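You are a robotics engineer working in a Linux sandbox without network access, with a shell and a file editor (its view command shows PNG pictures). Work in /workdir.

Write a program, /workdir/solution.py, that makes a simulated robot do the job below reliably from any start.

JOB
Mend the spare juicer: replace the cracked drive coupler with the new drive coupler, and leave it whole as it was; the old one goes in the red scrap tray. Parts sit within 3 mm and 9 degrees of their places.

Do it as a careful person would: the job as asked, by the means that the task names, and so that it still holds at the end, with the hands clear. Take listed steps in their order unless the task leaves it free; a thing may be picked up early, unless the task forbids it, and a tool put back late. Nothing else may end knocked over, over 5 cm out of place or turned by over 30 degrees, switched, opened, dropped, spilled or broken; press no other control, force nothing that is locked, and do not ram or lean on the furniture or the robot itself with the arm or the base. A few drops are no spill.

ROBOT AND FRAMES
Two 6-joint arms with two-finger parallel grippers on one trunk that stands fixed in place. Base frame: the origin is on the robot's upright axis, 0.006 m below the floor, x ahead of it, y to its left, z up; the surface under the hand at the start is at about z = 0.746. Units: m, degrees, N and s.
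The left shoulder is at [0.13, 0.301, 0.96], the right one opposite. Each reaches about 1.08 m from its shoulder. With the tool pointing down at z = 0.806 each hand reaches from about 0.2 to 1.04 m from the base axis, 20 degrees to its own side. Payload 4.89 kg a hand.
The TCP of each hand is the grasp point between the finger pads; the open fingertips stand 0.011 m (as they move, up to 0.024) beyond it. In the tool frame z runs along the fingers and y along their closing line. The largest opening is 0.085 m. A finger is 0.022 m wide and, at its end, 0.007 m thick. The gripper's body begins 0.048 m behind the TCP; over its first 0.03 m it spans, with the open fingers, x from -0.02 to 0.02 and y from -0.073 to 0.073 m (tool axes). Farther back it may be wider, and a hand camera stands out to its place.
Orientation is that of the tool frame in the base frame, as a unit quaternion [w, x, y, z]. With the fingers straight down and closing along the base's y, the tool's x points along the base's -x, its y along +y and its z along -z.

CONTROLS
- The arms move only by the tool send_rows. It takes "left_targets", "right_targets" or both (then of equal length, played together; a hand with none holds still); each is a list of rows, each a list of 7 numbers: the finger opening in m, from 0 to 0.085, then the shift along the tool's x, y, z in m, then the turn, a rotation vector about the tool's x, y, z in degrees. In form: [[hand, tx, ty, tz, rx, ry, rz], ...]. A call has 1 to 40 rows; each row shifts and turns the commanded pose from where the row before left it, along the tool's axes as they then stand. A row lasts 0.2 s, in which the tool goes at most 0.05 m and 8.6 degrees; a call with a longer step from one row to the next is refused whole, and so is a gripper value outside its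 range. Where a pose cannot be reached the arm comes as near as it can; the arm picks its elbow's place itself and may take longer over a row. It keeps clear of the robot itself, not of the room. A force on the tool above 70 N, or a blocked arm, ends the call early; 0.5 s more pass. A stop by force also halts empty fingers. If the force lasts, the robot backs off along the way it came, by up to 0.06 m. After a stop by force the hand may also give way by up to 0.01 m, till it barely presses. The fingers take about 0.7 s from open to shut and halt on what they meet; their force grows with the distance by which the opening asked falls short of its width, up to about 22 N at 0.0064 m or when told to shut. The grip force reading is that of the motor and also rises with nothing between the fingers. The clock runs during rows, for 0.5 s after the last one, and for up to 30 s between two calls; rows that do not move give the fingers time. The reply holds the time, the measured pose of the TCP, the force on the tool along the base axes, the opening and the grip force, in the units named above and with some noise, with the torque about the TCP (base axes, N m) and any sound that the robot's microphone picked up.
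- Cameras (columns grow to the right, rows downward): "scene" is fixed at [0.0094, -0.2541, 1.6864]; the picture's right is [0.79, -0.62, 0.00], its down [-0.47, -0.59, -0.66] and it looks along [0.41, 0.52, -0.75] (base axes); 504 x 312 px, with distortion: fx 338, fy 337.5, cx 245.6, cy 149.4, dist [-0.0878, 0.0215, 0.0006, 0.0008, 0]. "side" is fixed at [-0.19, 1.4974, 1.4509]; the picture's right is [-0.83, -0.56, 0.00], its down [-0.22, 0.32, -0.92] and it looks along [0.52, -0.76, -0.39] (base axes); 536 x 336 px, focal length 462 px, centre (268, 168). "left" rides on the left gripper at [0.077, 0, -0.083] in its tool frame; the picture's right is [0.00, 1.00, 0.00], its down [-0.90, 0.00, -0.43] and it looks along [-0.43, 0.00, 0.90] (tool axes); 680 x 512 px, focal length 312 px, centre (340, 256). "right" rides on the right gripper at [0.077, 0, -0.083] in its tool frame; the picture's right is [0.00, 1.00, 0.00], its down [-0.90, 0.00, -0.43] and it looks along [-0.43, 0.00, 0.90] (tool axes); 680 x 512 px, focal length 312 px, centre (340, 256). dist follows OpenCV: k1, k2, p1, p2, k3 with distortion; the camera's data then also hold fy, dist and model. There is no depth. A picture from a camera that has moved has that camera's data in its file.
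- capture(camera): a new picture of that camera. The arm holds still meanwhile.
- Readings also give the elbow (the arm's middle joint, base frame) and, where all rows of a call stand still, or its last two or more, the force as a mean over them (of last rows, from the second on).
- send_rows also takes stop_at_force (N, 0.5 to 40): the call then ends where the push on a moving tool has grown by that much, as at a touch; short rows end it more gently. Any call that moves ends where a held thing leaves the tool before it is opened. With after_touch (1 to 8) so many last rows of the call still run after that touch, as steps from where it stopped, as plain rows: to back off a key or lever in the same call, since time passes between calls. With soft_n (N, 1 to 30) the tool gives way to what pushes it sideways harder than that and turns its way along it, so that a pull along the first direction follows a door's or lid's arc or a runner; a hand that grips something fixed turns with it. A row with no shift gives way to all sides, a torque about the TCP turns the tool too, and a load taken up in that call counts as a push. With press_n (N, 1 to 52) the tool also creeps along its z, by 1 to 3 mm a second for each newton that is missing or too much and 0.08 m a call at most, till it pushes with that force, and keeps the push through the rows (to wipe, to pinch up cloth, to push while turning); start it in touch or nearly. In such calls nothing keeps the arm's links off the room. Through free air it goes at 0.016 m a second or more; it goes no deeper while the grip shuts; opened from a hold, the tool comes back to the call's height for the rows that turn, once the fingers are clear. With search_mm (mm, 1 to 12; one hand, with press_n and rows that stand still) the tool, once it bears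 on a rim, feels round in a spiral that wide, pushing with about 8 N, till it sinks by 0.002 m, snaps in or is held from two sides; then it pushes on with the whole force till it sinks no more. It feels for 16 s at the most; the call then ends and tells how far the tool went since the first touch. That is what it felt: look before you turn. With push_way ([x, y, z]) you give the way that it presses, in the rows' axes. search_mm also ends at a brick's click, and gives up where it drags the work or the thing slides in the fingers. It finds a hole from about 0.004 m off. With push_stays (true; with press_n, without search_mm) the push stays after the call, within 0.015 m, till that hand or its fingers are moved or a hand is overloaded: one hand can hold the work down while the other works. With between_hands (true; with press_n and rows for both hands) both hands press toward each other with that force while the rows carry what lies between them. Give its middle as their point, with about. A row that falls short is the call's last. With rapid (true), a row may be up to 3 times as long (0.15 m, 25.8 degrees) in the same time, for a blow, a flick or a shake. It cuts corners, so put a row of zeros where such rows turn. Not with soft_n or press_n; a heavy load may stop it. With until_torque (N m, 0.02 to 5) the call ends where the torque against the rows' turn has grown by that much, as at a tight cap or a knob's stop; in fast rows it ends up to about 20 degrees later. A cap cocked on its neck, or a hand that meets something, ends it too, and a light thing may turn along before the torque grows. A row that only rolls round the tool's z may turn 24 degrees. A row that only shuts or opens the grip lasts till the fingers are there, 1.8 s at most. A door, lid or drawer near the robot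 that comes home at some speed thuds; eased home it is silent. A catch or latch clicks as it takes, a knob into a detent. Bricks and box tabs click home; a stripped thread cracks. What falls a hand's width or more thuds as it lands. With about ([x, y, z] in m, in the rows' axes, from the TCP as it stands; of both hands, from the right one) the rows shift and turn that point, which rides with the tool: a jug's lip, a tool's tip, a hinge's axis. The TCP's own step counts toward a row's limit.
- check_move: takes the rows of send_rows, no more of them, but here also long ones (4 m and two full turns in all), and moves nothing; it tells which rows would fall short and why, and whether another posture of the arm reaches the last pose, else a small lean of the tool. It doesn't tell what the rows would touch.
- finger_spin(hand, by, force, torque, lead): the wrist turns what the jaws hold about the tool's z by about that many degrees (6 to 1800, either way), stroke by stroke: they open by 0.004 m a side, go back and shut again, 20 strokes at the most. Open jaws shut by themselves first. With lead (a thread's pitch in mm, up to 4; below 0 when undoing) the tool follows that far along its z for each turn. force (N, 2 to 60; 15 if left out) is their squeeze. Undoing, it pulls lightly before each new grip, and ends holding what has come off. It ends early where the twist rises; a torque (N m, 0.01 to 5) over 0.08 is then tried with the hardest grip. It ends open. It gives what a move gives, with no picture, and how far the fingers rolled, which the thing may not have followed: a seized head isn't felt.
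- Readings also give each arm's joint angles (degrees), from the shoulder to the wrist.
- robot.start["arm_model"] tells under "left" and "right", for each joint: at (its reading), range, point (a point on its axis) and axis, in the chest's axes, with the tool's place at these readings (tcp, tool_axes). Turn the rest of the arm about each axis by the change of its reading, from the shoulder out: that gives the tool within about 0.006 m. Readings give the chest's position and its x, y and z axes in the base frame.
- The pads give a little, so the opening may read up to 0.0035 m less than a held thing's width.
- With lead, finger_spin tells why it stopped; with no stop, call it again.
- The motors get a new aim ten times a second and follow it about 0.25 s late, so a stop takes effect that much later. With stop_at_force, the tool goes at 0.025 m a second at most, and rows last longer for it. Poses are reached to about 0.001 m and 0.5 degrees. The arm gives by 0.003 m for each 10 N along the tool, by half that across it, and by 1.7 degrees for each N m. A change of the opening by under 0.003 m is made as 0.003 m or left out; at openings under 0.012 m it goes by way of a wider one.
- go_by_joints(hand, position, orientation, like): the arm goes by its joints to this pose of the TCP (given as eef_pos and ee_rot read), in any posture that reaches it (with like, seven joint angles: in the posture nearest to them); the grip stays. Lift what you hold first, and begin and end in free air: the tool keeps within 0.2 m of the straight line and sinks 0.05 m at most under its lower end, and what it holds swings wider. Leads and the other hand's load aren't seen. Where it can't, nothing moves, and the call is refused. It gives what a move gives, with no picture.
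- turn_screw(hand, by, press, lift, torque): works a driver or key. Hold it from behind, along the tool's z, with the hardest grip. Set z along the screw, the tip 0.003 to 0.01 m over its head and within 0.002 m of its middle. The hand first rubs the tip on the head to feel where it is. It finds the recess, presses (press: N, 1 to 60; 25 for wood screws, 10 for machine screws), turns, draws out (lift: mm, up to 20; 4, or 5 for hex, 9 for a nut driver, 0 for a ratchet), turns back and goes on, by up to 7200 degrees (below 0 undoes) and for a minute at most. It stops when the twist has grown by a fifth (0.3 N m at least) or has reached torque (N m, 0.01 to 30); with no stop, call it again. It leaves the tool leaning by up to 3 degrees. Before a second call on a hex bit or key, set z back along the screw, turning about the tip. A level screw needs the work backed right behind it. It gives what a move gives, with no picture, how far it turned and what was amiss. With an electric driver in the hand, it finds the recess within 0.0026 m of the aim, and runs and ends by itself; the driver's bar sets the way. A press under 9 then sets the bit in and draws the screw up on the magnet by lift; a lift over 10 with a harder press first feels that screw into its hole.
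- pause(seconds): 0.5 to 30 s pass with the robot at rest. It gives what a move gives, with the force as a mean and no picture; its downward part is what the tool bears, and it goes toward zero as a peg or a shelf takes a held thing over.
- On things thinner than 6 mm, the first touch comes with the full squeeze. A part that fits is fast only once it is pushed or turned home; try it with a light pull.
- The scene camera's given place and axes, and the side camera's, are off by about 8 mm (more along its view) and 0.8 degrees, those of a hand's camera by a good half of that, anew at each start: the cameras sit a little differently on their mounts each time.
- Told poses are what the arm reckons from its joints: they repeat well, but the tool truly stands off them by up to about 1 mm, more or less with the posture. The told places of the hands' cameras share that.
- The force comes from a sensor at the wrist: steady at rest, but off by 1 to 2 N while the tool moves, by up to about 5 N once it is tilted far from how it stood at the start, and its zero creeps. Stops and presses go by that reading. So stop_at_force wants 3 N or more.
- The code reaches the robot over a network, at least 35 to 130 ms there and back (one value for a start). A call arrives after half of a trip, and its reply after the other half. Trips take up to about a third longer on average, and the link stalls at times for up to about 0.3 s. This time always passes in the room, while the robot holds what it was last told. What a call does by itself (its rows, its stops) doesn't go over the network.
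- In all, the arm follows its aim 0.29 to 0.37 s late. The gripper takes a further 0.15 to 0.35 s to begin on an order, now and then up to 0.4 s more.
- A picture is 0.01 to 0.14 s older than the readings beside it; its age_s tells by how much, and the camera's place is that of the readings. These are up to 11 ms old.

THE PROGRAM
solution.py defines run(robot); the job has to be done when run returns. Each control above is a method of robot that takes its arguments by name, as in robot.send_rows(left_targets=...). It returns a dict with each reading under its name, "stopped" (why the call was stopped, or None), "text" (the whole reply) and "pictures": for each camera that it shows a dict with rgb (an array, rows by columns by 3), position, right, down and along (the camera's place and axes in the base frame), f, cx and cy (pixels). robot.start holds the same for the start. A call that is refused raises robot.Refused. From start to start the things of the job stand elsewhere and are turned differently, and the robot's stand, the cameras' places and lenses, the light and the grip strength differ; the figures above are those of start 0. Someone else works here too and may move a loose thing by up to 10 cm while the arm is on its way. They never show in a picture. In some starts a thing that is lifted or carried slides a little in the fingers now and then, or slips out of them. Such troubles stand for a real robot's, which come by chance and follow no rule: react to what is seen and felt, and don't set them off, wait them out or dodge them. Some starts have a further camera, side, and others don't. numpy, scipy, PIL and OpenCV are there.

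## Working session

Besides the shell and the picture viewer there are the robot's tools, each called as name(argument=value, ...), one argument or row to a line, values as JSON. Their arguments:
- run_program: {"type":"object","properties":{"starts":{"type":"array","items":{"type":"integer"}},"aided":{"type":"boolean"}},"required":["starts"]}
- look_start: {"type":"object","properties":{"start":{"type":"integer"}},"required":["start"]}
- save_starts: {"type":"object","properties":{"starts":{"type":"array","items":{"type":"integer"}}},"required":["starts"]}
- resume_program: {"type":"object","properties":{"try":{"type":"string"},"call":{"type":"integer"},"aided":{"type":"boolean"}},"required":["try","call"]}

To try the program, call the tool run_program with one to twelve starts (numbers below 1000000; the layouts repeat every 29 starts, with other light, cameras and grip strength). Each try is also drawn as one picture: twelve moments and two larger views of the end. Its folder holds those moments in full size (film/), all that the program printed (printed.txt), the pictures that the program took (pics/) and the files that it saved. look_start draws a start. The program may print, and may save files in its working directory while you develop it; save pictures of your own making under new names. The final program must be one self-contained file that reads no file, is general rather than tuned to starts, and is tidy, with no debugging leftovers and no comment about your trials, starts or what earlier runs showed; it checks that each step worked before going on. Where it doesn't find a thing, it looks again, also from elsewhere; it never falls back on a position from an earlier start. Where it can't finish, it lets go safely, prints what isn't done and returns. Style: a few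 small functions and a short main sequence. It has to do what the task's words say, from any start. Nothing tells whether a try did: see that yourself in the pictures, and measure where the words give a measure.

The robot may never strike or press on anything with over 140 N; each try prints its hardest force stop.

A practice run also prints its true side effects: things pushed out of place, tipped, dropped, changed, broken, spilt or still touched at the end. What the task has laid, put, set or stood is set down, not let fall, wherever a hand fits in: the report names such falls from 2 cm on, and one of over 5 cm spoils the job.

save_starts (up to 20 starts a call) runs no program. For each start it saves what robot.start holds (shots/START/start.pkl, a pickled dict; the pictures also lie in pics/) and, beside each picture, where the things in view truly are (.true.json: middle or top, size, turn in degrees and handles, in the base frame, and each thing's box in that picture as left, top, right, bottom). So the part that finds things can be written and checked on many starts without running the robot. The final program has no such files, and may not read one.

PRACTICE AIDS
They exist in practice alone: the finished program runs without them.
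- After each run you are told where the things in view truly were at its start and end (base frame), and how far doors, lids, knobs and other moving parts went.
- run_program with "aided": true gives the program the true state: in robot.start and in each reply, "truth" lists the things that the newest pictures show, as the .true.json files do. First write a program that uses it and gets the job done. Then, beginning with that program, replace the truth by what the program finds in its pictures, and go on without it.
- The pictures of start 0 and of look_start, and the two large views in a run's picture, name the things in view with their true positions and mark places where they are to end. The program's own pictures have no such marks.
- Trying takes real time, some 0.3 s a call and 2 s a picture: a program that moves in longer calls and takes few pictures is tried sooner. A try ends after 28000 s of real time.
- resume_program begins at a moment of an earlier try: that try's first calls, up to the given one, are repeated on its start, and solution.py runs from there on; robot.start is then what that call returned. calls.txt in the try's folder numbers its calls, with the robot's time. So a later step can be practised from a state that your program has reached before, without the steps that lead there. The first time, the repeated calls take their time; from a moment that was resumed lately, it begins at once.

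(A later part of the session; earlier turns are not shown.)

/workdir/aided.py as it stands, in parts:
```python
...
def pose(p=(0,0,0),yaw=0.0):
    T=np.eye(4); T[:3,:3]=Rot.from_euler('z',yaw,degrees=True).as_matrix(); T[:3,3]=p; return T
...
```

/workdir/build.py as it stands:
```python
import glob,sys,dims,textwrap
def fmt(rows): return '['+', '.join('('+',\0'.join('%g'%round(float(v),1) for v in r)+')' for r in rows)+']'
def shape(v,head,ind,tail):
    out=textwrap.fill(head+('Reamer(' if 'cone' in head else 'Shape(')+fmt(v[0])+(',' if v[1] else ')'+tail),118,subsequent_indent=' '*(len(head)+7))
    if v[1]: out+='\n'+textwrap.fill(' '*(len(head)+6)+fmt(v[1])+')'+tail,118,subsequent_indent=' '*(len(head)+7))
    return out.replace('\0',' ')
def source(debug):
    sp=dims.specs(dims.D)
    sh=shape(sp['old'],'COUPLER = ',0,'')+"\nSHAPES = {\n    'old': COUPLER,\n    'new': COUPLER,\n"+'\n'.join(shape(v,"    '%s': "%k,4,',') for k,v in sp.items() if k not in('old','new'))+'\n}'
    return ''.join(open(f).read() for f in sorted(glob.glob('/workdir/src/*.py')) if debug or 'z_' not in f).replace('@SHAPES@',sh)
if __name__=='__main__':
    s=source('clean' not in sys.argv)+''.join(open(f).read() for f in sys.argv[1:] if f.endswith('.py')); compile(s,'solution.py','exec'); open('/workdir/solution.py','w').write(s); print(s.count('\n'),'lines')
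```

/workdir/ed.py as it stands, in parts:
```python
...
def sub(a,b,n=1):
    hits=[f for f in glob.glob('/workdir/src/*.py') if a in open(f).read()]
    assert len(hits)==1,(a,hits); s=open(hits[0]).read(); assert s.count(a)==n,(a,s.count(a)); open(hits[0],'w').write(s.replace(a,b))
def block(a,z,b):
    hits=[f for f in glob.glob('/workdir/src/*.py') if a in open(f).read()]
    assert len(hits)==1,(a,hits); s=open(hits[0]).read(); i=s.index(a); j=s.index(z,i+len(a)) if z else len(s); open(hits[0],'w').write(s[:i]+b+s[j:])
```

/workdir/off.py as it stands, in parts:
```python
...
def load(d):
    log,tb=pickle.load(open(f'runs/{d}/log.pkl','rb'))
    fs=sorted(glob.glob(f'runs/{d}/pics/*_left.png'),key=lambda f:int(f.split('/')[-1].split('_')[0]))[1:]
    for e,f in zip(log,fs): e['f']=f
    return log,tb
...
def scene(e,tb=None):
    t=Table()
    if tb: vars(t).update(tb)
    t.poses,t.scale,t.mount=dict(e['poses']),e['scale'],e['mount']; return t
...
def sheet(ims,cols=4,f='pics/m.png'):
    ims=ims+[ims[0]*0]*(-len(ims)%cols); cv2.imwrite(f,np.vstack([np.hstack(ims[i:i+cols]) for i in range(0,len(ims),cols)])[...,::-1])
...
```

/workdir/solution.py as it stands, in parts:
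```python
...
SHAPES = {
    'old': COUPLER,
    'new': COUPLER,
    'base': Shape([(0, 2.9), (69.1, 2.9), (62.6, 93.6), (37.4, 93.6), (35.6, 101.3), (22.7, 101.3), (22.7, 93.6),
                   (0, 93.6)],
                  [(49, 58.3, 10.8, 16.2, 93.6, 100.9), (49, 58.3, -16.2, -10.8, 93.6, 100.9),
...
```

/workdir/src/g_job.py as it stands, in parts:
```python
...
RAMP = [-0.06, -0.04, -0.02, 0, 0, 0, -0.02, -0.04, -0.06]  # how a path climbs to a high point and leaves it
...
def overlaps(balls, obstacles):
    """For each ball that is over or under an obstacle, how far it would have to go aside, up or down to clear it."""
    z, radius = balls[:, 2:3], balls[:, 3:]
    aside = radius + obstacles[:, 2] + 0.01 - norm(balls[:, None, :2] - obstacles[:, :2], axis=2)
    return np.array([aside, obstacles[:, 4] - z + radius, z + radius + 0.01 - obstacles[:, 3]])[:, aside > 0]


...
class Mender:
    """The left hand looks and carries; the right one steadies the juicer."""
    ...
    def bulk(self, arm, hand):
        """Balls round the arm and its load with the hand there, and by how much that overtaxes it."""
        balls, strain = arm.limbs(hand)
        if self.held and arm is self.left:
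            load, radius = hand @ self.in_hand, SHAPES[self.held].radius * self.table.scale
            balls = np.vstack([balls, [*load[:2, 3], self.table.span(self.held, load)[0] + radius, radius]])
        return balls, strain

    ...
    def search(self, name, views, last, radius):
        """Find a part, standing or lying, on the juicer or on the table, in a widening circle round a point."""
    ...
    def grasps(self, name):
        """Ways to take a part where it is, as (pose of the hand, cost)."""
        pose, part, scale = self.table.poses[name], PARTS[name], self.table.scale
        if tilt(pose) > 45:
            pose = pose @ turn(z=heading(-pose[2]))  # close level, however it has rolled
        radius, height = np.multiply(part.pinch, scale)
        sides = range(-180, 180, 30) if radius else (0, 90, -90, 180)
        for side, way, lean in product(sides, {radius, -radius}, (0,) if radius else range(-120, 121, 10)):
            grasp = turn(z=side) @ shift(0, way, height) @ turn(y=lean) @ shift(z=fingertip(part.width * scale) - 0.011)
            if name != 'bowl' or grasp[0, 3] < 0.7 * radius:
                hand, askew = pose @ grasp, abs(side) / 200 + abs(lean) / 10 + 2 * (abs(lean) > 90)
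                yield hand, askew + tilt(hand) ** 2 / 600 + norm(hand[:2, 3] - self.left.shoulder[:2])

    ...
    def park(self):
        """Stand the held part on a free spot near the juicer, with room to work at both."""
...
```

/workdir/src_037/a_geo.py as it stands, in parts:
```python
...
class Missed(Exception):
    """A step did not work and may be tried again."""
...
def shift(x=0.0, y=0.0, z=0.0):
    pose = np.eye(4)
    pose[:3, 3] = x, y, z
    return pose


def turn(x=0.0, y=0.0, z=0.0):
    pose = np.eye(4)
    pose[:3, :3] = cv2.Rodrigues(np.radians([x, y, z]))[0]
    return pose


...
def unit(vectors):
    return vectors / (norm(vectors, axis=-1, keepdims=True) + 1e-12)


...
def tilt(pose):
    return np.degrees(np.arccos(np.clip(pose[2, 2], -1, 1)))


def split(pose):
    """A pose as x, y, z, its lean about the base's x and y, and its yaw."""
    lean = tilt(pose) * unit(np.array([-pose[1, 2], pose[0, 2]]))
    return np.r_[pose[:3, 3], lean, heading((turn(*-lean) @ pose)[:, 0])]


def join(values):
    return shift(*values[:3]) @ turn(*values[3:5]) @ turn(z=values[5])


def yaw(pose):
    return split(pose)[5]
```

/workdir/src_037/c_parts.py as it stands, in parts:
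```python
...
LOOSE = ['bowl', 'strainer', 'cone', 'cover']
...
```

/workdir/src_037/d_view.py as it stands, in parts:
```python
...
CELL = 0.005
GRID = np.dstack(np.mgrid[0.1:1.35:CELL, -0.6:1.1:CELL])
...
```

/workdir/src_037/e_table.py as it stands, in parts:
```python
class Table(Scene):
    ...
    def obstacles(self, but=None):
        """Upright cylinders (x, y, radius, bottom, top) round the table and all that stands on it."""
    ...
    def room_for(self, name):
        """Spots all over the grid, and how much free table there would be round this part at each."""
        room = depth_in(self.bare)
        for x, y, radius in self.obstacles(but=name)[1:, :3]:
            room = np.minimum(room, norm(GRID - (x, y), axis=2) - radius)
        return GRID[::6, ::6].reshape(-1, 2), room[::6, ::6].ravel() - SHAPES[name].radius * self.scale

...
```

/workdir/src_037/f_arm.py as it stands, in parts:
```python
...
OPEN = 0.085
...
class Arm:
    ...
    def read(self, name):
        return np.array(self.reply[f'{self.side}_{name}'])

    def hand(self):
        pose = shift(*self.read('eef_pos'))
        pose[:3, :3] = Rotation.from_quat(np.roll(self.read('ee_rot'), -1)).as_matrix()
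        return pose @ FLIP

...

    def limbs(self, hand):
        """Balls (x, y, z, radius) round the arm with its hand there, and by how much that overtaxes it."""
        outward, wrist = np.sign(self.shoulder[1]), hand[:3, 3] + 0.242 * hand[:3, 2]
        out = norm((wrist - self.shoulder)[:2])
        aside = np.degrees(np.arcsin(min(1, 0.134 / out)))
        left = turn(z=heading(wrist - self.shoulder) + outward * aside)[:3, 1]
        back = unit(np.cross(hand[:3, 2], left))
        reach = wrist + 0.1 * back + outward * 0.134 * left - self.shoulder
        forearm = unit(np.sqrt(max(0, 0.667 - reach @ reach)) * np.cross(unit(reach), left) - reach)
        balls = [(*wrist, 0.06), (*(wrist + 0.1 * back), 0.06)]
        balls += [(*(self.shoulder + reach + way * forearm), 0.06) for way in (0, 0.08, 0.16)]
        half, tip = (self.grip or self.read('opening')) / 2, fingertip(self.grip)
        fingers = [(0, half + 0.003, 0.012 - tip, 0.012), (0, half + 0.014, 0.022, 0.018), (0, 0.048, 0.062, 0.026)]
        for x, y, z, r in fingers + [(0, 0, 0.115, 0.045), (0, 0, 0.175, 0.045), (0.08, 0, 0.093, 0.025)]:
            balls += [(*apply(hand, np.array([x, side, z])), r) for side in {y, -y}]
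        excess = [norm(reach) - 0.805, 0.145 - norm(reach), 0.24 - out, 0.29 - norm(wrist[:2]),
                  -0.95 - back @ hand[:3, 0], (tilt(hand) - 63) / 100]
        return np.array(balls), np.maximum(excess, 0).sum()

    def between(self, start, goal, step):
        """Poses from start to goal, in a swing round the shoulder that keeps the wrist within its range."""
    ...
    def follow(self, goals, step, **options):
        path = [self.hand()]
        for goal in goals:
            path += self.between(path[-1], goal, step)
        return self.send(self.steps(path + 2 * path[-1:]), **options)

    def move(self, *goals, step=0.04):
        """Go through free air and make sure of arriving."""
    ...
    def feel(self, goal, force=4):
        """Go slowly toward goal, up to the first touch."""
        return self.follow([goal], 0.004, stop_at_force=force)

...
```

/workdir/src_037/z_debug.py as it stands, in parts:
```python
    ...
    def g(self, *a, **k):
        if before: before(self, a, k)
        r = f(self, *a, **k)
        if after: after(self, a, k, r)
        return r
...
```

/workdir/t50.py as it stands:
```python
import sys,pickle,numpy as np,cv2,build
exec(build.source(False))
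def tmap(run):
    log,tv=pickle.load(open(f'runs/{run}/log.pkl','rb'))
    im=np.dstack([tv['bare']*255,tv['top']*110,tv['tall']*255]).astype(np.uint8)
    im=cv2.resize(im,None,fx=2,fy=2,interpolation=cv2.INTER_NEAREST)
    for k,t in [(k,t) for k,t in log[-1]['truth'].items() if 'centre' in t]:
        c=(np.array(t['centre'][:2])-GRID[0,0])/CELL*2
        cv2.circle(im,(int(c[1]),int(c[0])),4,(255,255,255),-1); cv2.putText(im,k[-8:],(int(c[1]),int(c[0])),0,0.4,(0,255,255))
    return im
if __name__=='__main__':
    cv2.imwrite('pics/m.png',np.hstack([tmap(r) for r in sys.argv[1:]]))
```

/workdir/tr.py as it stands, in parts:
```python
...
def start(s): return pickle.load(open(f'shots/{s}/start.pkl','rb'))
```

View /workdir/pics/m.png

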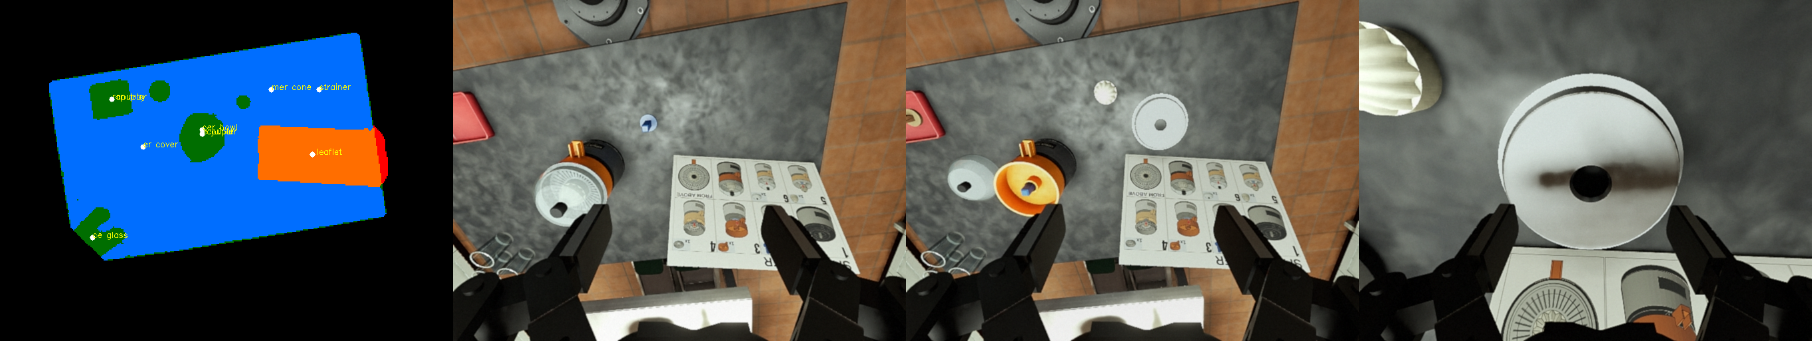

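```bash
cd /workdir && python3 - <<'E'
import glob,re
n=0;hi=0
for f in sorted(glob.glob('runs/0[1-3]*/out.txt')):
    if int(f[5:8])<16: continue
    L=open(f).read().split('\n'); ph=None; z0=None; top=0
    for l in L:
        m=re.search(r'> (pick|park|seat|scrap|locate) \(?\'?(\w+)',l)
        if m: ph=m[1]+' '+m[2]
        m=re.search(r' l (\d+) \[ *(\S+) +(\S+) +(\S+) .*\] o (\S+) (\S+)',l)
        if m:
            if m[1]=='1' and float(m[6])>20: z0=float(m[4])
            if float(m[6])>20 and float(m[5])>2 and ph and not ph.startswith('scrap') and 'old' not in ph: top=max(top,float(m[4]))
            if 'left the tool' in l: print(f[5:-8],ph,re.search(r'row \d+',l)[0],'of',m[1],'z',m[4],'z0',z0,'thud' in l)
    n+=1; hi+=top>1070
print(n,hi)
E
```

```text
016_start12 park strainer row 9 of 23 z 829.1 z0 927.4 False
023_start1020 pick old row 3 of 3 z 934.9 z0 889.7 False
023_start1046 pick old row 4 of 4 z 983.5 z0 891.7 False
023_start1061 pick old row 8 of 8 z 889.6 z0 883.4 False
023_start1061 pick old row 1 of 1 z 883.8 z0 883.8 False
023_start1061 pick old row 4 of 4 z 972.5 z0 883.8 False
024_start24 pick strainer row 7 of 8 z 822.1 z0 781.5 False
024_start24 park bowl row 3 of 3 z 829.1 z0 887.7 False
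026_start22 park cone row 5 of 6 z 829.3 z0 758.5 False
027_start22 park new row 10 of 27 z 855.5 z0 760.0 False
027_start27 park cover row 7 of 14 z 1029.1 z0 978.3 True
028_start28 pick new row 15 of 25 z 827.5 z0 799.3 False
028_start28 pick new row 21 of 24 z 821.2 z0 800.0 False
029_start20 park cover row 7 of 24 z 862.2 z0 979.8 False
029_start27 pick old row 27 of 27 z 898.6 z0 892.0 False
029_start27 pick old row 1 of 1 z 898.3 z0 898.3 False
030_start2005 park cover row 7 of 24 z 865.8 z0 984.5 False
030_start2007 seat cone row 4 of 13 z 934.9 z0 775.2 False
030_start2017 park strainer row 17 of 18 z 848.8 z0 921.3 False
032_start2012 pick strainer row 6 of 8 z 959.6 z0 923.0 False
033_start3008 pick strainer row 8 of 8 z 824.2 z0 783.8 False
033_start3008 park cover row 15 of 15 z 887.5 z0 816.0 True
034_start3000 pick old row 4 of 8 z 939.3 z0 902.4 False
034_start3002 pick old row 27 of 27 z 891.1 z0 884.8 False
034_start3002 pick old row 1 of 1 z 890.9 z0 890.9 False
034_start3011 seat strainer row 12 of 13 z 960.8 z0 782.0 True
038_start3013 pick old row 1 of 4 z 961.6 z0 905.8 False
038_start3013 pick cone row 8 of 8 z 814.1 z0 773.9 False
038_start3013 pick cone row 4 of 8 z 844. z0 773.9 False
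038_start3015 pick old row 1 of 1 z 911.4 z0 911.4 False
038_start3018 park cone row 7 of 7 z 849.8 z0 909.3 False
038_start3018 seat strainer row 8 of 29 z 1088.6 z0 782.0 True
038_start3019 park cone row 13 of 14 z 836. z0 910.4 False
117 6
```

```bash
cd /workdir && cat ed.py; cat > e28.py <<'E'
from ed import *
block('''    def travel(self, arm, goal):''','''    # ------------------------------------------------------------ looking''','''    def rise(self, arm, hand):
        """How far the hand has to go up from there for the arm and its load to be over everything."""
        return overlaps(self.bulk(arm, hand)[0], self.table.obstacles(but=self.held))[1].max()

    def route(self, arm, goal, bow):
        """A path to goal or above it, bowed so much toward the shoulder, over all that stands on the way; its cost."""
        path = [arm.hand()] + arm.between(arm.hand(), goal, 0.035)
        ways = bow * 0.035 * len(path) * np.sin(np.linspace(0, np.pi, len(path)))
        path = [shift(*way * unit(arm.shoulder[:2] - pose[:2, 3])) @ pose for pose, way in zip(path, ways)]
        needs = [pose[2, 3] + self.rise(arm, pose) + 0.02 for pose in path]
        heights = np.maximum(ndimage.grey_dilation(needs, structure=RAMP, mode='nearest'), np.array(path)[:, 2, 3])
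        path = [shift(z=height - pose[2, 3]) @ pose for pose, height in zip(path, heights)]
        return path, max(*heights, self.table.level + 0.3) + 0.1 * bow + 10 * max(arm.limbs(pose)[1] for pose in path)

    def travel(self, arm, goal):
        """Go to goal over the top of what stands on the way, or round what is very tall."""
        path, _ = min((self.route(arm, goal, bow) for bow in (0, 0.15, 0.3, 0.45)), key=lambda route: route[1])
        if self.rise(arm, goal) < 0:
            return arm.move(*path, goal)
        if arm.follow(path, 0.04) or arm.feel(goal, 6):
            raise Missed('the hand met something')

''')
E
python3 e28.py; sed -n '/def rise/,/def picture/p' src/g_job.py | tail -12; cat > t52.py <<'E'
from off import *
import pickle,sys
st=pickle.load(open(glob.glob('shots/*/start.pkl')[0],'rb'))
class R: start=st
for d in sorted(glob.glob('runs/03[038]_*')):
    log,tb=load(d[5:]); out=[]
    for i,(a,b) in enumerate(zip(log,log[1:])):
        if i<8 or a['held']!=b['held'] or 'base' not in a['poses']: continue
        m=Mender(R); m.table=scene(a,tb); m.held,m.in_hand=a['held'],a['in_hand']
        m.left.hand=lambda: a['hand']; m.left.grip=0 if m.held else OPEN; m.left.read=lambda n:a['opening']
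        t=time.time(); rs=[m.route(m.left,b['hand'],bow) for bow in (0,.15,.3,.45)]; t=time.time()-t
        k=np.argmin([r[1] for r in rs]); top=[int(1e3*max(p[2,3] for p in r[0])) for r in rs]; strain=[int(1e3*max(m.left.limbs(p)[1] for p in r[0])) for r in rs]
        if k or strain[k]>3 or m.held not in(None,'old') and top[k]>1080: out.append(f'{i}:{m.held} k{k} {top[0]}>{top[k]} s{strain[0]}>{strain[k]}')
    if out: print(d[5:],'%.2f'%t,' | '.join(out))
E
python3 t52.py
```

```text
import glob
def sub(a,b,n=1):
    hits=[f for f in glob.glob('/workdir/src/*.py') if a in open(f).read()]
    assert len(hits)==1,(a,hits); s=open(hits[0]).read(); assert s.count(a)==n,(a,s.count(a)); open(hits[0],'w').write(s.replace(a,b))
def block(a,z,b):
    hits=[f for f in glob.glob('/workdir/src/*.py') if a in open(f).read()]
    assert len(hits)==1,(a,hits); s=open(hits[0]).read(); i=s.index(a); j=s.index(z,i+len(a)) if z else len(s); open(hits[0],'w').write(s[:i]+b+s[j:])

    def travel(self, arm, goal):
        """Go to goal over the top of what stands on the way, or round what is very tall."""
        path, _ = min((self.route(arm, goal, bow) for bow in (0, 0.15, 0.3, 0.45)), key=lambda route: route[1])
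        if self.rise(arm, goal) < 0:
            return arm.move(*path, goal)
        if arm.follow(path, 0.04) or arm.feel(goal, 6):
            raise Missed('the hand met something')

    # ------------------------------------------------------------ looking

    def picture(self):
030_start20 0.04 17:strainer k1 1108>967 s0>0 | 42:strainer k1 1109>967 s0>0
030_start2001 0.04 43:strainer k1 1120>965 s0>0
030_start2003 0.03 21:bowl k2 1121>1030 s0>0 | 23:None k1 1077>946 s0>0 | 34:None k1 1077>947 s0>0 | 36:bowl k0 1120>1120 s0>0
030_start2007 0.03 21:bowl k0 1130>1130 s0>0 | 36:bowl k0 1130>1130 s0>0
033_start3000 0.04 21:bowl k1 1123>982 s0>0 | 37:bowl k1 1125>983 s0>0
033_start3001 0.04 21:bowl k1 1116>973 s0>0 | 37:bowl k1 1115>970 s0>0
033_start3007 0.04 17:strainer k1 1112>971 s0>0 | 41:strainer k1 1111>970 s0>0
033_start3008 0.03 39:bowl k1 1119>970 s0>0
033_start3009 0.04 21:bowl k1 1118>973 s0>0
033_start3010 0.04 21:bowl k1 1126>982 s0>0 | 40:bowl k1 1126>981 s0>0
038_start3016 0.01 21:bowl k1 1128>973 s0>0 | 37:bowl k1 1128>972 s0>0
038_start3017 0.01 40:bowl k0 981>981 s4>4
038_start3018 0.05 26:None k1 1060>957 s0>0 | 28:strainer k2 1111>1028 s0>0 | 30:None k2 1076>945 s0>0 | 50:None k2 1076>938 s0>0
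038_start3019 0.01 41:bowl k0 975>975 s10>10
038_start3020 0.01 37:bowl k0 979>979 s9>9
038_start3021 0.01 21:bowl k1 1119>978 s0>0 | 37:bowl k1 1119>977 s0>0
038_start3022 0.01 21:bowl k0 1129>1129 s0>0 | 37:bowl k0 1130>1130 s0>0
038_start3023 0.02 21:bowl k0 1133>1133 s11>11 | 22:bowl k0 1134>1134 s11>11 | 23:bowl k0 1135>1135 s11>11 | 24:bowl k0 1135>1135 s11>11 | 25:bowl k0 1136>1136 s11>11 | 26:bowl k1 1136>1136 s15>11 | 42:bowl k0 958>958 s10>10 | 43:bowl k0 980>980 s11>11 | 44:bowl k0 1002>1002 s11>11 | 45:bowl k0 1020>1020 s11>11 | 46:bowl k0 1040>1040 s11>11 | 47:bowl k0 1055>1055 s11>11 | 48:bowl k0 1055>1055 s11>11
```

```bash
cd /workdir && cat > t53.py <<'E'
from off import *
from t50 import tmap
import pickle,sys
st=pickle.load(open(glob.glob('shots/*/start.pkl')[0],'rb'))
class R: start=st
ims=[]
for d,i,j in (('030_start2007',21,22),('038_start3022',21,22),('038_start3023',21,27),('030_start2003',36,37)):
    log,tb=load(d); a,b=log[i],log[j]
    m=Mender(R); m.table=scene(a,tb); m.held,m.in_hand=a['held'],a['in_hand']
    m.left.hand=lambda: a['hand']; m.left.grip=0 if m.held else OPEN; m.left.read=lambda n:a['opening']
    im=tmap(d).copy()
    for bow in (0,.15,.3,.45):
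        p,c=m.route(m.left,b['hand'],bow); print(d,bow,'%.2f'%c,[int(1e3*q[2,3]) for q in p],int(1e3*max(m.left.limbs(q)[1] for q in p)))
    for q in (a['hand'],b['hand']):
        for x,y,z,r in m.bulk(m.left,q)[0]: cv2.circle(im,(int((y+.6)*400),int((x-.1)*400)),int(r*400),(0,0,0),1)
    ims.append(im[30:400,100:550,::-1])
sheet(ims,4)
E
python3 t53.py
```

```text
030_start2007 0 1.13 [1110, 1130, 1130, 1130, 1130, 1130, 1129, 1129, 1129, 1129, 1129, 1129, 1129, 1129, 1129, 1129, 1109] 0
030_start2007 0.15 1.15 [1110, 1130, 1130, 1130, 1130, 1130, 1129, 1129, 1129, 1129, 1129, 1129, 1129, 1109, 1089, 1069, 868] 0
030_start2007 0.3 1.16 [1110, 1130, 1130, 1130, 1130, 1130, 1129, 1109, 1089, 1069, 906, 900, 894, 887, 881, 875, 868] 0
030_start2007 0.45 1.50 [1110, 1130, 1130, 1130, 1110, 1090, 1070, 925, 919, 912, 906, 900, 894, 887, 881, 875, 868] 32
038_start3022 0 1.13 [1109, 1129, 1129, 1129, 1129, 1128, 1128, 1128, 1128, 1128, 1128, 1127, 1127, 1127, 1127, 1127, 1127, 1107] 0
038_start3022 0.15 1.14 [1109, 1129, 1129, 1129, 1129, 1128, 1128, 1128, 1128, 1128, 1128, 1127, 1127, 1107, 1087, 1067, 873, 867] 0
038_start3022 0.3 1.21 [1109, 1129, 1129, 1129, 1129, 1128, 1128, 1108, 1088, 1068, 908, 902, 896, 891, 885, 879, 873, 867] 4
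038_start3022 0.45 2.13 [1109, 1129, 1129, 1129, 1129, 1109, 1089, 1069, 920, 914, 908, 902, 896, 891, 885, 879, 873, 867] 95
038_start3023 0 1.81 [1109, 1129, 1129, 1129, 1129, 1129, 1129, 1129, 1109] 67
038_start3023 0.15 1.14 [985, 985, 985, 985, 985, 984, 984, 964, 944] 8
038_start3023 0.3 1.22 [985, 985, 985, 985, 985, 984, 984, 984, 964] 14
038_start3023 0.45 1.23 [985, 985, 985, 985, 985, 984, 984, 984, 964] 14
030_start2003 0 1.12 [1060, 1080, 1100, 1120, 1120, 1120, 1120, 1120, 1120, 1120, 1120, 1120, 1119, 1119, 1119, 1099, 1079, 1059] 0
030_start2003 0.15 1.14 [829, 837, 845, 853, 1060, 1080, 1100, 1120, 1120, 1120, 1120, 1120, 1119, 1119, 1119, 1119, 1099, 1079] 0
030_start2003 0.3 1.15 [829, 837, 845, 853, 862, 870, 878, 887, 895, 1059, 1079, 1099, 1119, 1119, 1119, 1119, 1099, 1079] 0
030_start2003 0.45 1.58 [829, 837, 845, 853, 862, 870, 878, 887, 895, 903, 911, 920, 928, 936, 955, 975, 975, 975] 49
```

View /workdir/pics/m.png

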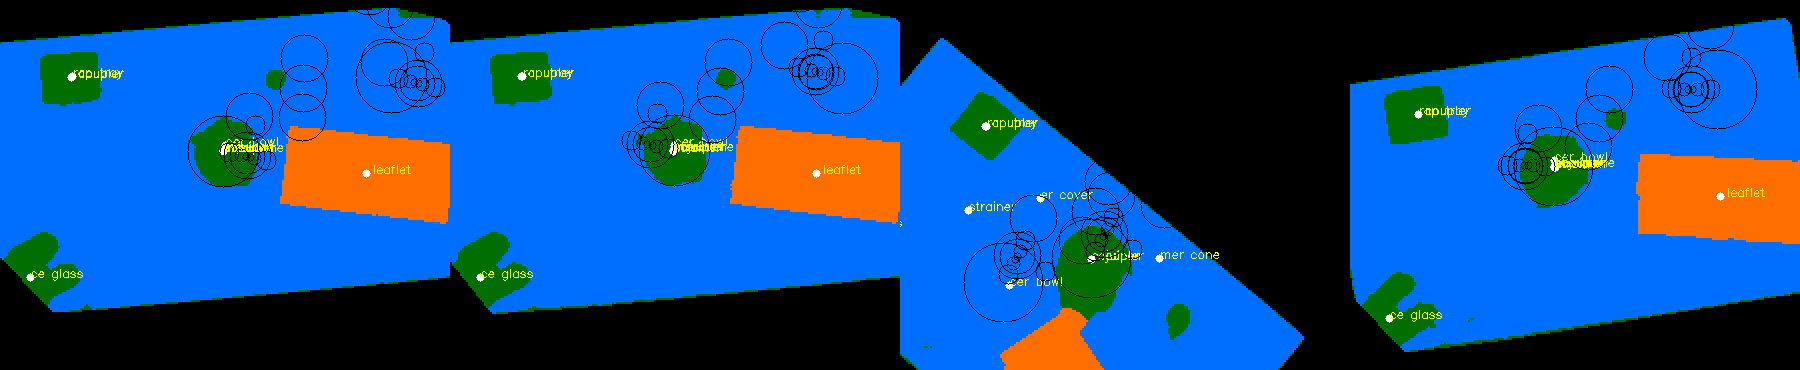

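```bash
cd /workdir && cat > t54.py <<'E'
from off import *
from t50 import tmap
import pickle,sys
from multiprocessing import Pool
st=pickle.load(open(glob.glob('shots/*/start.pkl')[0],'rb'))
class R: start=st
class Got(Exception): pass
def one(d):
    log,tb=load(d); parked={}; out=[]
    for name in reversed(LOOSE):
        a=next((e for e in log if e['held']==name),None)
        if a is None: return d,[],{}
        m=Mender(R); m.table=scene(a,tb); m.held,m.in_hand=name,a['in_hand']; m.table.poses.update(parked); m.stack=a['stack']
        m.left.hand=lambda: a['hand']; m.left.grip=0; m.left.read=lambda n:a['opening']; m.left.reaches=lambda h:True
        def travel(arm,goal): raise Got(goal)
        m.travel=travel
        try: m.park()
        except Got as g: goal=g.args[0]
        rs=[m.route(m.left,goal,b) for b in (0,.15,.3,.45)]; k=np.argmin([r[1] for r in rs]); p=rs[k][0]
        pose=goal@m.in_hand; spots,room=m.table.room_for(name)
        parked[name]=shift(*pose[:2,3],m.table.level)@turn(z=yaw(pose))
        out.append([norm(pose[:2,3]-m.left.shoulder[:2]),norm((pose-m.table.poses['base'])[:2,3]),room[norm(spots-pose[:2,3],axis=1).argmin()],max(q[2,3] for q in p)-m.table.level,max(m.left.limbs(q)[1] for q in p),k/1e3,tilt(pose)/1e3])
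    return d,out,parked
if __name__=='__main__':
    ds={}
    for d in sorted(glob.glob('runs/0[23][0389]_*')):
        if d[5:8] in('023','029','030','033','038'): ds[d.split('start')[1]]=d[5:]
    res=[r for r in Pool(2).map(one,ds.values()) if r[1]]
    A=np.array([r[1] for r in res])*1e3; np.set_printoptions(precision=0)
    print(len(res),len({int(r[0].split('start')[1])%29 for r in res}),'reach apart room top strain bow lean')
    for q in (0,10,50,90,100): print(q,np.percentile(A.reshape(-1,7),q,axis=0))
    bad=[r for r,a in zip(res,A) if a[:,0].max()>850 or a[:,3].max()>330 or a[:,2].min()<25 or a[:,1].max()>450]
    for r in bad: a=np.array(r[1])*1e3; print(r[0],'reach',a[:,0],'apart',a[:,1],'room',a[:,2],'top',a[:,3].max().round())
    ims=[]
    for r in bad[:8]:
        im=tmap(r[0]).copy()
        for n,p in r[2].items(): cv2.circle(im,(int((p[1,3]+.6)*400),int((p[0,3]-.1)*400)),int(SHAPES[n].profile[:,0].max()*420),(0,0,0),2)
        cv2.circle(im,(int(1.02*400),-16),int(.77*400),(255,255,255),1)
        ims.append(im[20:420,100:550,::-1])
    if ims: sheet(ims,4)
E
time python3 t54.py
```

```text
52 27 reach apart room top strain bow lean
0 [369. 144.   0. 208.   0.   0.   0.]
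10 [438. 200.  25. 218.   0.   0.   0.]
50 [691. 261.  50. 233.   0.   0.   0.]
90 [878. 437. 100. 307.   0.   0.   0.]
100 [966. 533. 129. 382.  14.   2.   0.]
023_start1034 reach [766. 370. 411. 920.] apart [258. 245. 415. 454.] room [96. 69. 78. 36.] top 315.0
023_start1043 reach [758. 626. 850. 919.] apart [219. 251. 292. 414.] room [43. 29. 37. 37.] top 307.0
023_start1051 reach [741. 769. 877. 966.] apart [200. 171. 332. 226.] room [49. 49. 38. 27.] top 309.0
023_start1061 reach [667. 745. 795. 846.] apart [184. 196. 227. 442.] room [40. 63. 21. 31.] top 286.0
023_start18 reach [762. 657. 818. 885.] apart [275. 161. 192. 454.] room [45. 59. 22. 25.] top 299.0
030_start20 reach [550. 766. 653. 418.] apart [304. 245. 208. 495.] room [57. 76. 28. 17.] top 313.0
029_start22 reach [671. 494. 584. 656.] apart [322. 281. 201. 533.] room [65. 61. 44. 27.] top 305.0
029_start26 reach [711. 684. 842. 881.] apart [322. 145. 198. 222.] room [27. 22. 26. 22.] top 303.0
029_start27 reach [580. 668. 455. 858.] apart [256. 200. 447. 224.] room [93. 58. 75. 23.] top 296.0
029_start28 reach [758. 626. 850. 919.] apart [218. 251. 293. 413.] room [43. 29. 37. 36.] top 307.0
030_start2002 reach [671. 498. 599. 899.] apart [253. 249. 438. 227.] room [80. 64. 58. 36.] top 297.0
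030_start2003 reach [753. 560. 381. 854.] apart [225. 227. 386. 263.] room [48. 61. 62. 29.] top 309.0
030_start2005 reach [730. 551. 636. 962.] apart [267. 362. 469. 206.] room [83. 63. 59.  0.] top 313.0
030_start2007 reach [758. 498. 369. 374.] apart [267. 256. 214. 458.] room [124.  81.  43.  48.] top 382.0
030_start2008 reach [741. 769. 877. 966.] apart [200. 171. 333. 227.] room [49. 49. 38. 28.] top 308.0
030_start2009 reach [668. 494. 399. 756.] apart [265. 228. 380. 391.] room [91. 61. 75. 22.] top 294.0
030_start2010 reach [732. 761. 731. 909.] apart [250. 209. 403. 266.] room [94. 80. 18. 32.] top 288.0
030_start2011 reach [761. 617. 731. 895.] apart [261. 375. 450. 197.] room [65. 58. 46. 11.] top 307.0
030_start2017 reach [769. 753. 813. 898.] apart [249. 155. 413. 282.] room [30. 46. 31. 35.] top 305.0
033_start3001 reach [491. 753. 519. 492.] apart [270. 256. 210. 488.] room [118. 123.  45.  46.] top 308.0
033_start3003 reach [769. 753. 813. 898.] apart [249. 155. 413. 281.] room [28. 44. 31. 35.] top 305.0
033_start3004 reach [667. 745. 776. 846.] apart [184. 196. 205. 441.] room [40. 64. 19. 30.] top 286.0
033_start3005 reach [762. 657. 818. 885.] apart [275. 161. 192. 454.] room [45. 59. 24. 26.] top 299.0
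033_start3006 reach [758. 370. 411. 919.] apart [266. 245. 415. 469.] room [60. 69. 75. 21.] top 314.0
033_start3007 reach [551. 766. 653. 381.] apart [325. 244. 207. 499.] room [64. 75. 28. 14.] top 314.0
033_start3009 reach [671. 494. 584. 656.] apart [322. 280. 201. 532.] room [64. 61. 43. 25.] top 306.0
038_start3013 reach [711. 684. 842. 881.] apart [319. 144. 195. 224.] room [27. 22. 26. 22.] top 303.0
038_start3014 reach [580. 668. 455. 858.] apart [256. 200. 448. 223.] room [93. 58. 75. 22.] top 295.0
038_start3015 reach [758. 626. 850. 919.] apart [218. 251. 293. 413.] room [44. 29. 37. 37.] top 307.0
038_start3017 reach [671. 498. 636. 899.] apart [252. 248. 463. 228.] room [79. 69. 80. 35.] top 297.0
038_start3018 reach [753. 370. 411. 854.] apart [226. 305. 468. 263.] room [47. 62. 67. 29.] top 307.0
038_start3019 reach [765. 611. 766. 962.] apart [318. 267. 244. 231.] room [65. 78. 24. 23.] top 303.0
038_start3020 reach [730. 551. 636. 962.] apart [267. 361. 469. 206.] room [83. 67. 59.  0.] top 314.0
038_start3022 reach [766. 456. 644. 374.] apart [258. 259. 242. 457.] room [113.  74.  45.  48.] top 381.0
038_start3023 reach [741. 769. 877. 966.] apart [199. 171. 332. 226.] room [49. 48. 38. 28.] top 309.0
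real	3m58.744s
user	6m7.551s
sys	1m19.919s
```

View /workdir/pics/m.png

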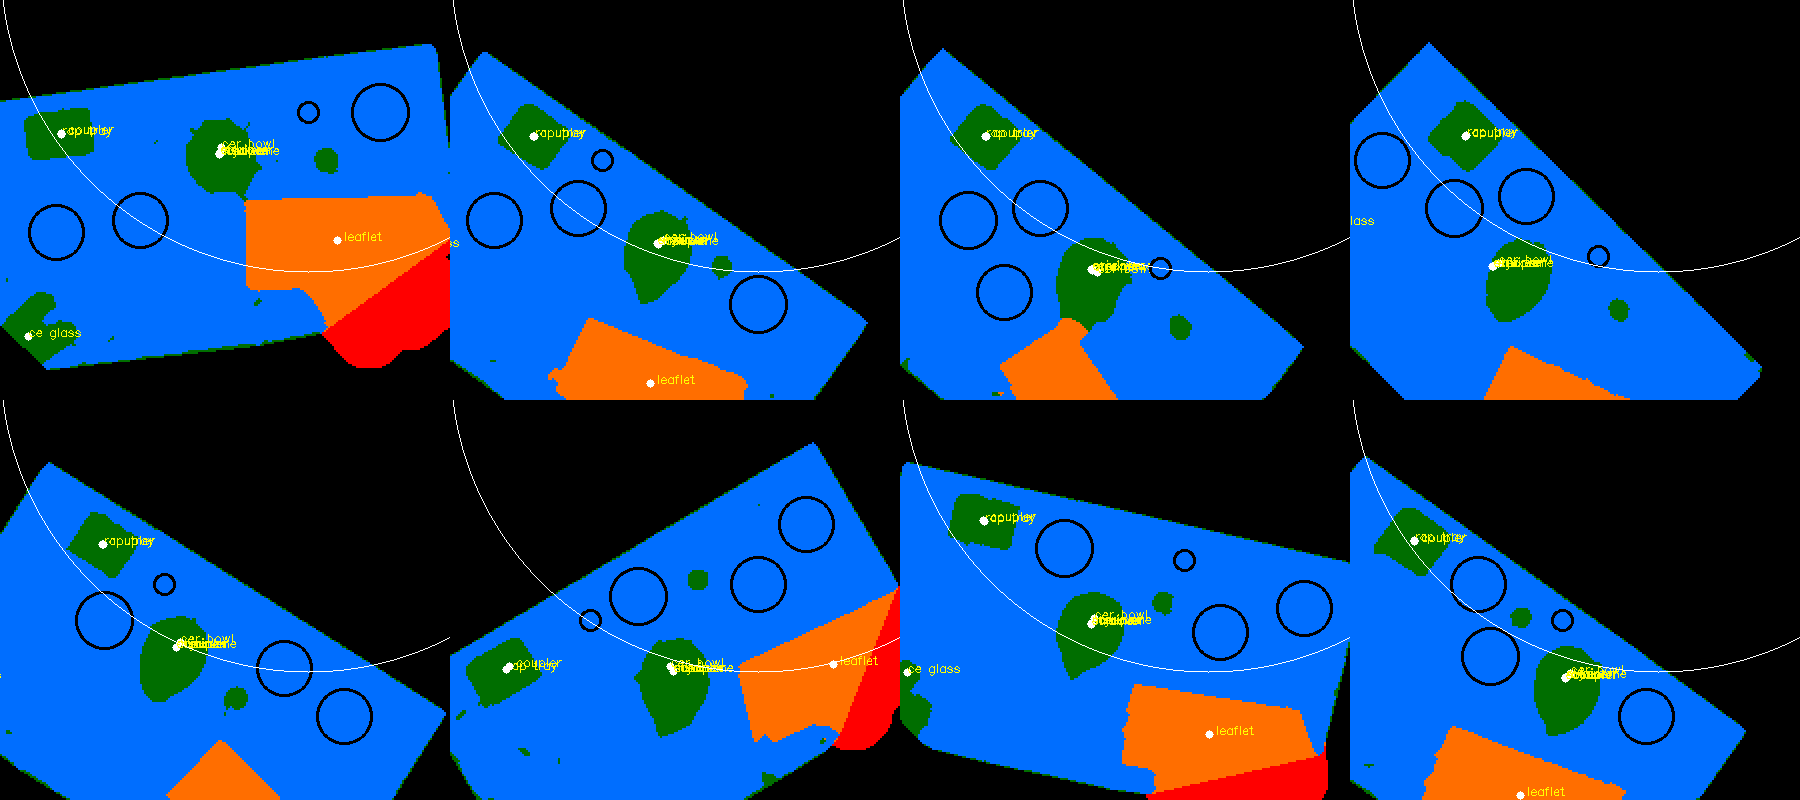

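```bash
cd /workdir && cat > e29.py <<'E'
from ed import *
sub("np.sin(np.linspace(0, np.pi, len(path)))\n","np.sqrt(np.sin(np.linspace(0, np.pi, len(path))))\n")
sub("for bow in (0, 0.15, 0.3, 0.45))","for bow in (0, 0.08, 0.16, 0.25, 0.4))")
sub("product(sides, {radius, -radius}, (0,) if radius else range(-120, 121, 10))","product(sides, {radius, -radius}, (0, 30, -30) if radius else range(-120, 121, 10))")
E
python3 e29.py; sed -i 's/(0,.15,.3,.45)/(0,.08,.16,.25,.4)/' t52.py t53.py t54.py; python3 t52.py | cut -c1-150 | grep -v 3023; python3 t53.py | awk '{print $1,$2,$3,$NF}' | tr '\n' ';'
```

```text
030_start20 0.04 17:strainer k1 1108>967 s0>0 | 42:strainer k1 1109>967 s0>0
030_start2001 0.05 43:strainer k1 1120>965 s0>0
030_start2003 0.04 21:bowl k3 1121>977 s0>0 | 23:None k2 1077>946 s0>0 | 34:None k2 1077>947 s0>0 | 36:bowl k0 1120>1120 s0>0
030_start2007 0.03 21:bowl k0 1130>1130 s0>0 | 36:bowl k0 1130>1130 s0>0
033_start3000 0.04 21:bowl k1 1123>982 s0>0 | 37:bowl k1 1125>983 s0>0
033_start3001 0.05 21:bowl k1 1116>973 s0>0 | 37:bowl k1 1115>970 s0>0
033_start3007 0.05 17:strainer k1 1112>971 s0>0 | 41:strainer k1 1111>970 s0>0
033_start3008 0.04 39:bowl k1 1119>970 s0>0
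033_start3009 0.05 21:bowl k1 1118>973 s0>0
033_start3010 0.04 21:bowl k1 1126>982 s0>0 | 40:bowl k1 1126>981 s0>0
038_start3016 0.01 21:bowl k1 1128>973 s0>0 | 37:bowl k1 1128>972 s0>0
038_start3017 0.01 40:bowl k0 981>981 s4>4
038_start3018 0.06 26:None k1 1060>957 s0>0 | 28:strainer k3 1111>966 s0>0 | 30:None k2 1076>945 s0>0 | 50:None k2 1076>938 s0>0
038_start3019 0.01 41:bowl k0 975>975 s10>10
038_start3020 0.01 37:bowl k0 979>979 s9>9
038_start3021 0.01 21:bowl k1 1119>978 s0>0 | 37:bowl k1 1119>977 s0>0
038_start3022 0.01 21:bowl k0 1129>1129 s0>0 | 37:bowl k0 1130>1130 s0>0
030_start2007 0 1.13 0;030_start2007 0.08 1.14 0;030_start2007 0.16 1.15 0;030_start2007 0.25 1.16 0;030_start2007 0.4 1.15 5;038_start3022 0 1.13 0;038_start3022 0.08 1.14 0;038_start3022 0.16 1.15 0;038_start3022 0.25 1.15 0;038_start3022 0.4 1.91 73;038_start3023 0 1.81 67;038_start3023 0.08 1.14 8;038_start3023 0.16 1.14 8;038_start3023 0.25 1.21 14;038_start3023 0.4 1.23 14;030_start2003 0 1.12 0;030_start2003 0.08 1.13 0;030_start2003 0.16 1.14 0;030_start2003 0.25 1.14 0;030_start2003 0.4 1.43 34;
```

```bash
cd /workdir && cat > e30.py <<'E'
from ed import *
block('''    def route(self, arm, goal, bow):''','''        if self.rise(arm, goal) < 0:''','''    def route(self, arm, goal, radius=2):
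        """A path to goal, or above it, that swings within this radius and leads over all that stands on the way."""
        stops = [arm.hand(), arm.drawn_in(arm.hand(), radius), arm.drawn_in(goal, radius), goal]
        path = stops[:1] + [pose for a, b in pairwise(stops) if (a != b).any() for pose in arm.between(a, b, 0.035)]
        needs = [pose[2, 3] + self.rise(arm, pose) + 0.02 for pose in path]
        heights = ndimage.grey_dilation(needs, structure=RAMP, mode='nearest')
        return [shift(z=max(0, height - pose[2, 3])) @ pose for pose, height in zip(path, heights)]

    def travel(self, arm, goal):
        """Go to goal over the top of what stands on the way, but round what is very tall."""
        ceiling = max(arm.hand()[2, 3], goal[2, 3], self.table.level + 0.3) + 0.04
        routes = (self.route(arm, goal, radius) for radius in np.arange(1, 0.3, -0.04))
        low = (path for path in routes if all(pose[2, 3] < ceiling and arm.limbs(pose)[1] < 0.015 for pose in path))
        path = next(low, None) or self.route(arm, goal)
''')
sub('''    def limbs(self, hand):''','''    def drawn_in(self, hand, radius):
        """The hand drawn back to within this radius of the shoulder."""
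        way = self.shoulder[:2] - hand[:2, 3]
        return shift(*max(0, norm(way) - radius) * unit(way)) @ hand

    def limbs(self, hand):''')
E
python3 e30.py; cat > t52.py <<'E'
from off import *
import pickle,sys
st=pickle.load(open(glob.glob('shots/*/start.pkl')[0],'rb'))
class R: start=st
T=0;n=0
for d in sorted(glob.glob('runs/03[038]_*')):
    log,tb=load(d[5:]); out=[]
    for i,(a,b) in enumerate(zip(log,log[1:])):
        if '3023' in d and i==21: b=log[27]
        if i<8 or a['held']!=b['held'] or 'base' not in a['poses'] or '3023' in d and i>21: continue
        m=Mender(R); m.table=scene(a,tb); m.held,m.in_hand=a['held'],a['in_hand']
        m.left.hand=lambda: a['hand']; m.left.grip=0 if m.held else OPEN; m.left.read=lambda n:a['opening']
        got=[]; m.left.move=lambda *p:got.extend(p[:-1]); m.left.follow=lambda p,s:got.extend(p); m.left.feel=lambda *a:None
        t=time.time(); m.travel(m.left,b['hand']); T+=time.time()-t; n+=1
        rs=[m.route(m.left,b['hand']),got]
        top=[int(1e3*max(p[2,3] for p in r)) for r in rs]; strain=[int(1e3*max(m.left.limbs(p)[1] for p in r)) for r in rs]
        off=sum(not m.table.top[tuple(np.int32(((p@(m.in_hand if m.held else shift()))[:2,3]-GRID[0,0])/CELL))] for p in got)
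        if len(got)!=len(rs[0]) or strain[1]>12 or m.held not in(None,'old') and top[1]>1080 or m.held and off: out.append(f'{i}:{m.held} n{len(rs[0])}>{len(got)} {top[0]}>{top[1]} s{strain[0]}>{strain[1]} off{off}')
    if out: print(d[14:],' | '.join(out)[:170])
print(T/n)
E
python3 t52.py
```

```text
2003 21:bowl n17>19 1121>977 s0>0 off0 | 36:bowl n18>19 1120>975 s0>0 off0
2007 21:bowl n17>20 1130>1042 s0>0 off0 | 23:None n18>17 1089>1042 s0>0 off0 | 34:None n18>17 1089>1074 s0>0 off0 | 36:bowl n19>19 1130>1130 s0>0 off0
3000 21:bowl n14>17 1123>982 s0>0 off0 | 37:bowl n14>17 1125>983 s0>0 off0
3001 21:bowl n16>17 1116>973 s0>0 off0
3008 39:bowl n11>12 1119>970 s0>0 off0
3010 21:bowl n13>16 1126>982 s0>0 off0 | 40:bowl n16>19 1126>981 s0>0 off0
3016 21:bowl n16>17 1128>973 s0>0 off0 | 37:bowl n15>16 1128>972 s0>0 off0
3018 28:strainer n17>20 1111>966 s0>0 off0 | 30:None n18>19 1076>994 s0>0 off0 | 50:None n18>19 1076>994 s0>0 off0
3021 21:bowl n14>16 1119>978 s0>0 off0 | 37:bowl n15>17 1119>977 s0>0 off0
3022 21:bowl n18>18 1129>1129 s0>0 off0 | 23:None n18>17 1089>1074 s0>0 off0 | 35:None n18>17 1089>1042 s0>0 off0 | 37:bowl n19>19 1130>1130 s0>0 off0
3023 21:bowl n9>10 1129>985 s67>3 off0
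0.014787271646905529
```

```bash
cd /workdir && python3 build.py && awk 'length>120' src/[a-g]*.py
```

```text
1265 lines
```

run_program(
  starts=[3023],
  aided=true,
)

```text
start 3023: the program ran to its end; ended at 544 s after 220 calls; force stops 0; side effects: none; picture: runs/039_start3023/film.png
truly, at the start (base frame, m): spare juicer middle [0.823, 0.129, 0.806], turned 152.0 degrees; new drive coupler middle [0.962, 0.345, 0.779], turned 124.0 degrees; juicer bowl middle [0.83, 0.143, 0.875], turned 152.0 degrees; pulp strainer middle [0.823, 0.129, 0.905], turned 152.0 degrees; reamer cone middle [0.823, 0.129, 0.922], turned 152.0 degrees; juicer cover middle [0.823, 0.129, 0.945], turned 152.0 degrees; scrap tray top [0.492, -0.134, 0.749], turned -129.0 degrees; red scrap tray middle [0.492, -0.134, 0.759], turned -129.0 degrees
truly, at the end (base frame, m): spare juicer middle [0.823, 0.129, 0.806], turned 152.0 degrees; new drive coupler middle [0.823, 0.13, 0.88], turned 152.0 degrees; juicer bowl middle [0.83, 0.143, 0.875], turned 153.0 degrees; pulp strainer middle [0.822, 0.129, 0.905], turned 153.0 degrees; reamer cone middle [0.824, 0.13, 0.923], turned 152.0 degrees; juicer cover middle [0.822, 0.129, 0.945], turned 149.0 degrees; cracked drive coupler middle [0.492, -0.136, 0.783], turned 152.0 degrees; scrap tray top [0.492, -0.134, 0.749], turned -129.0 degrees; spare juicer leaflet middle [1.177, 0.09, 0.872], turned -146.0 degrees
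cover: stopped in row 5 (left hand): the held thing left the tool; the commanded pose is now the measured one; trying again
The juicer is mended.
```

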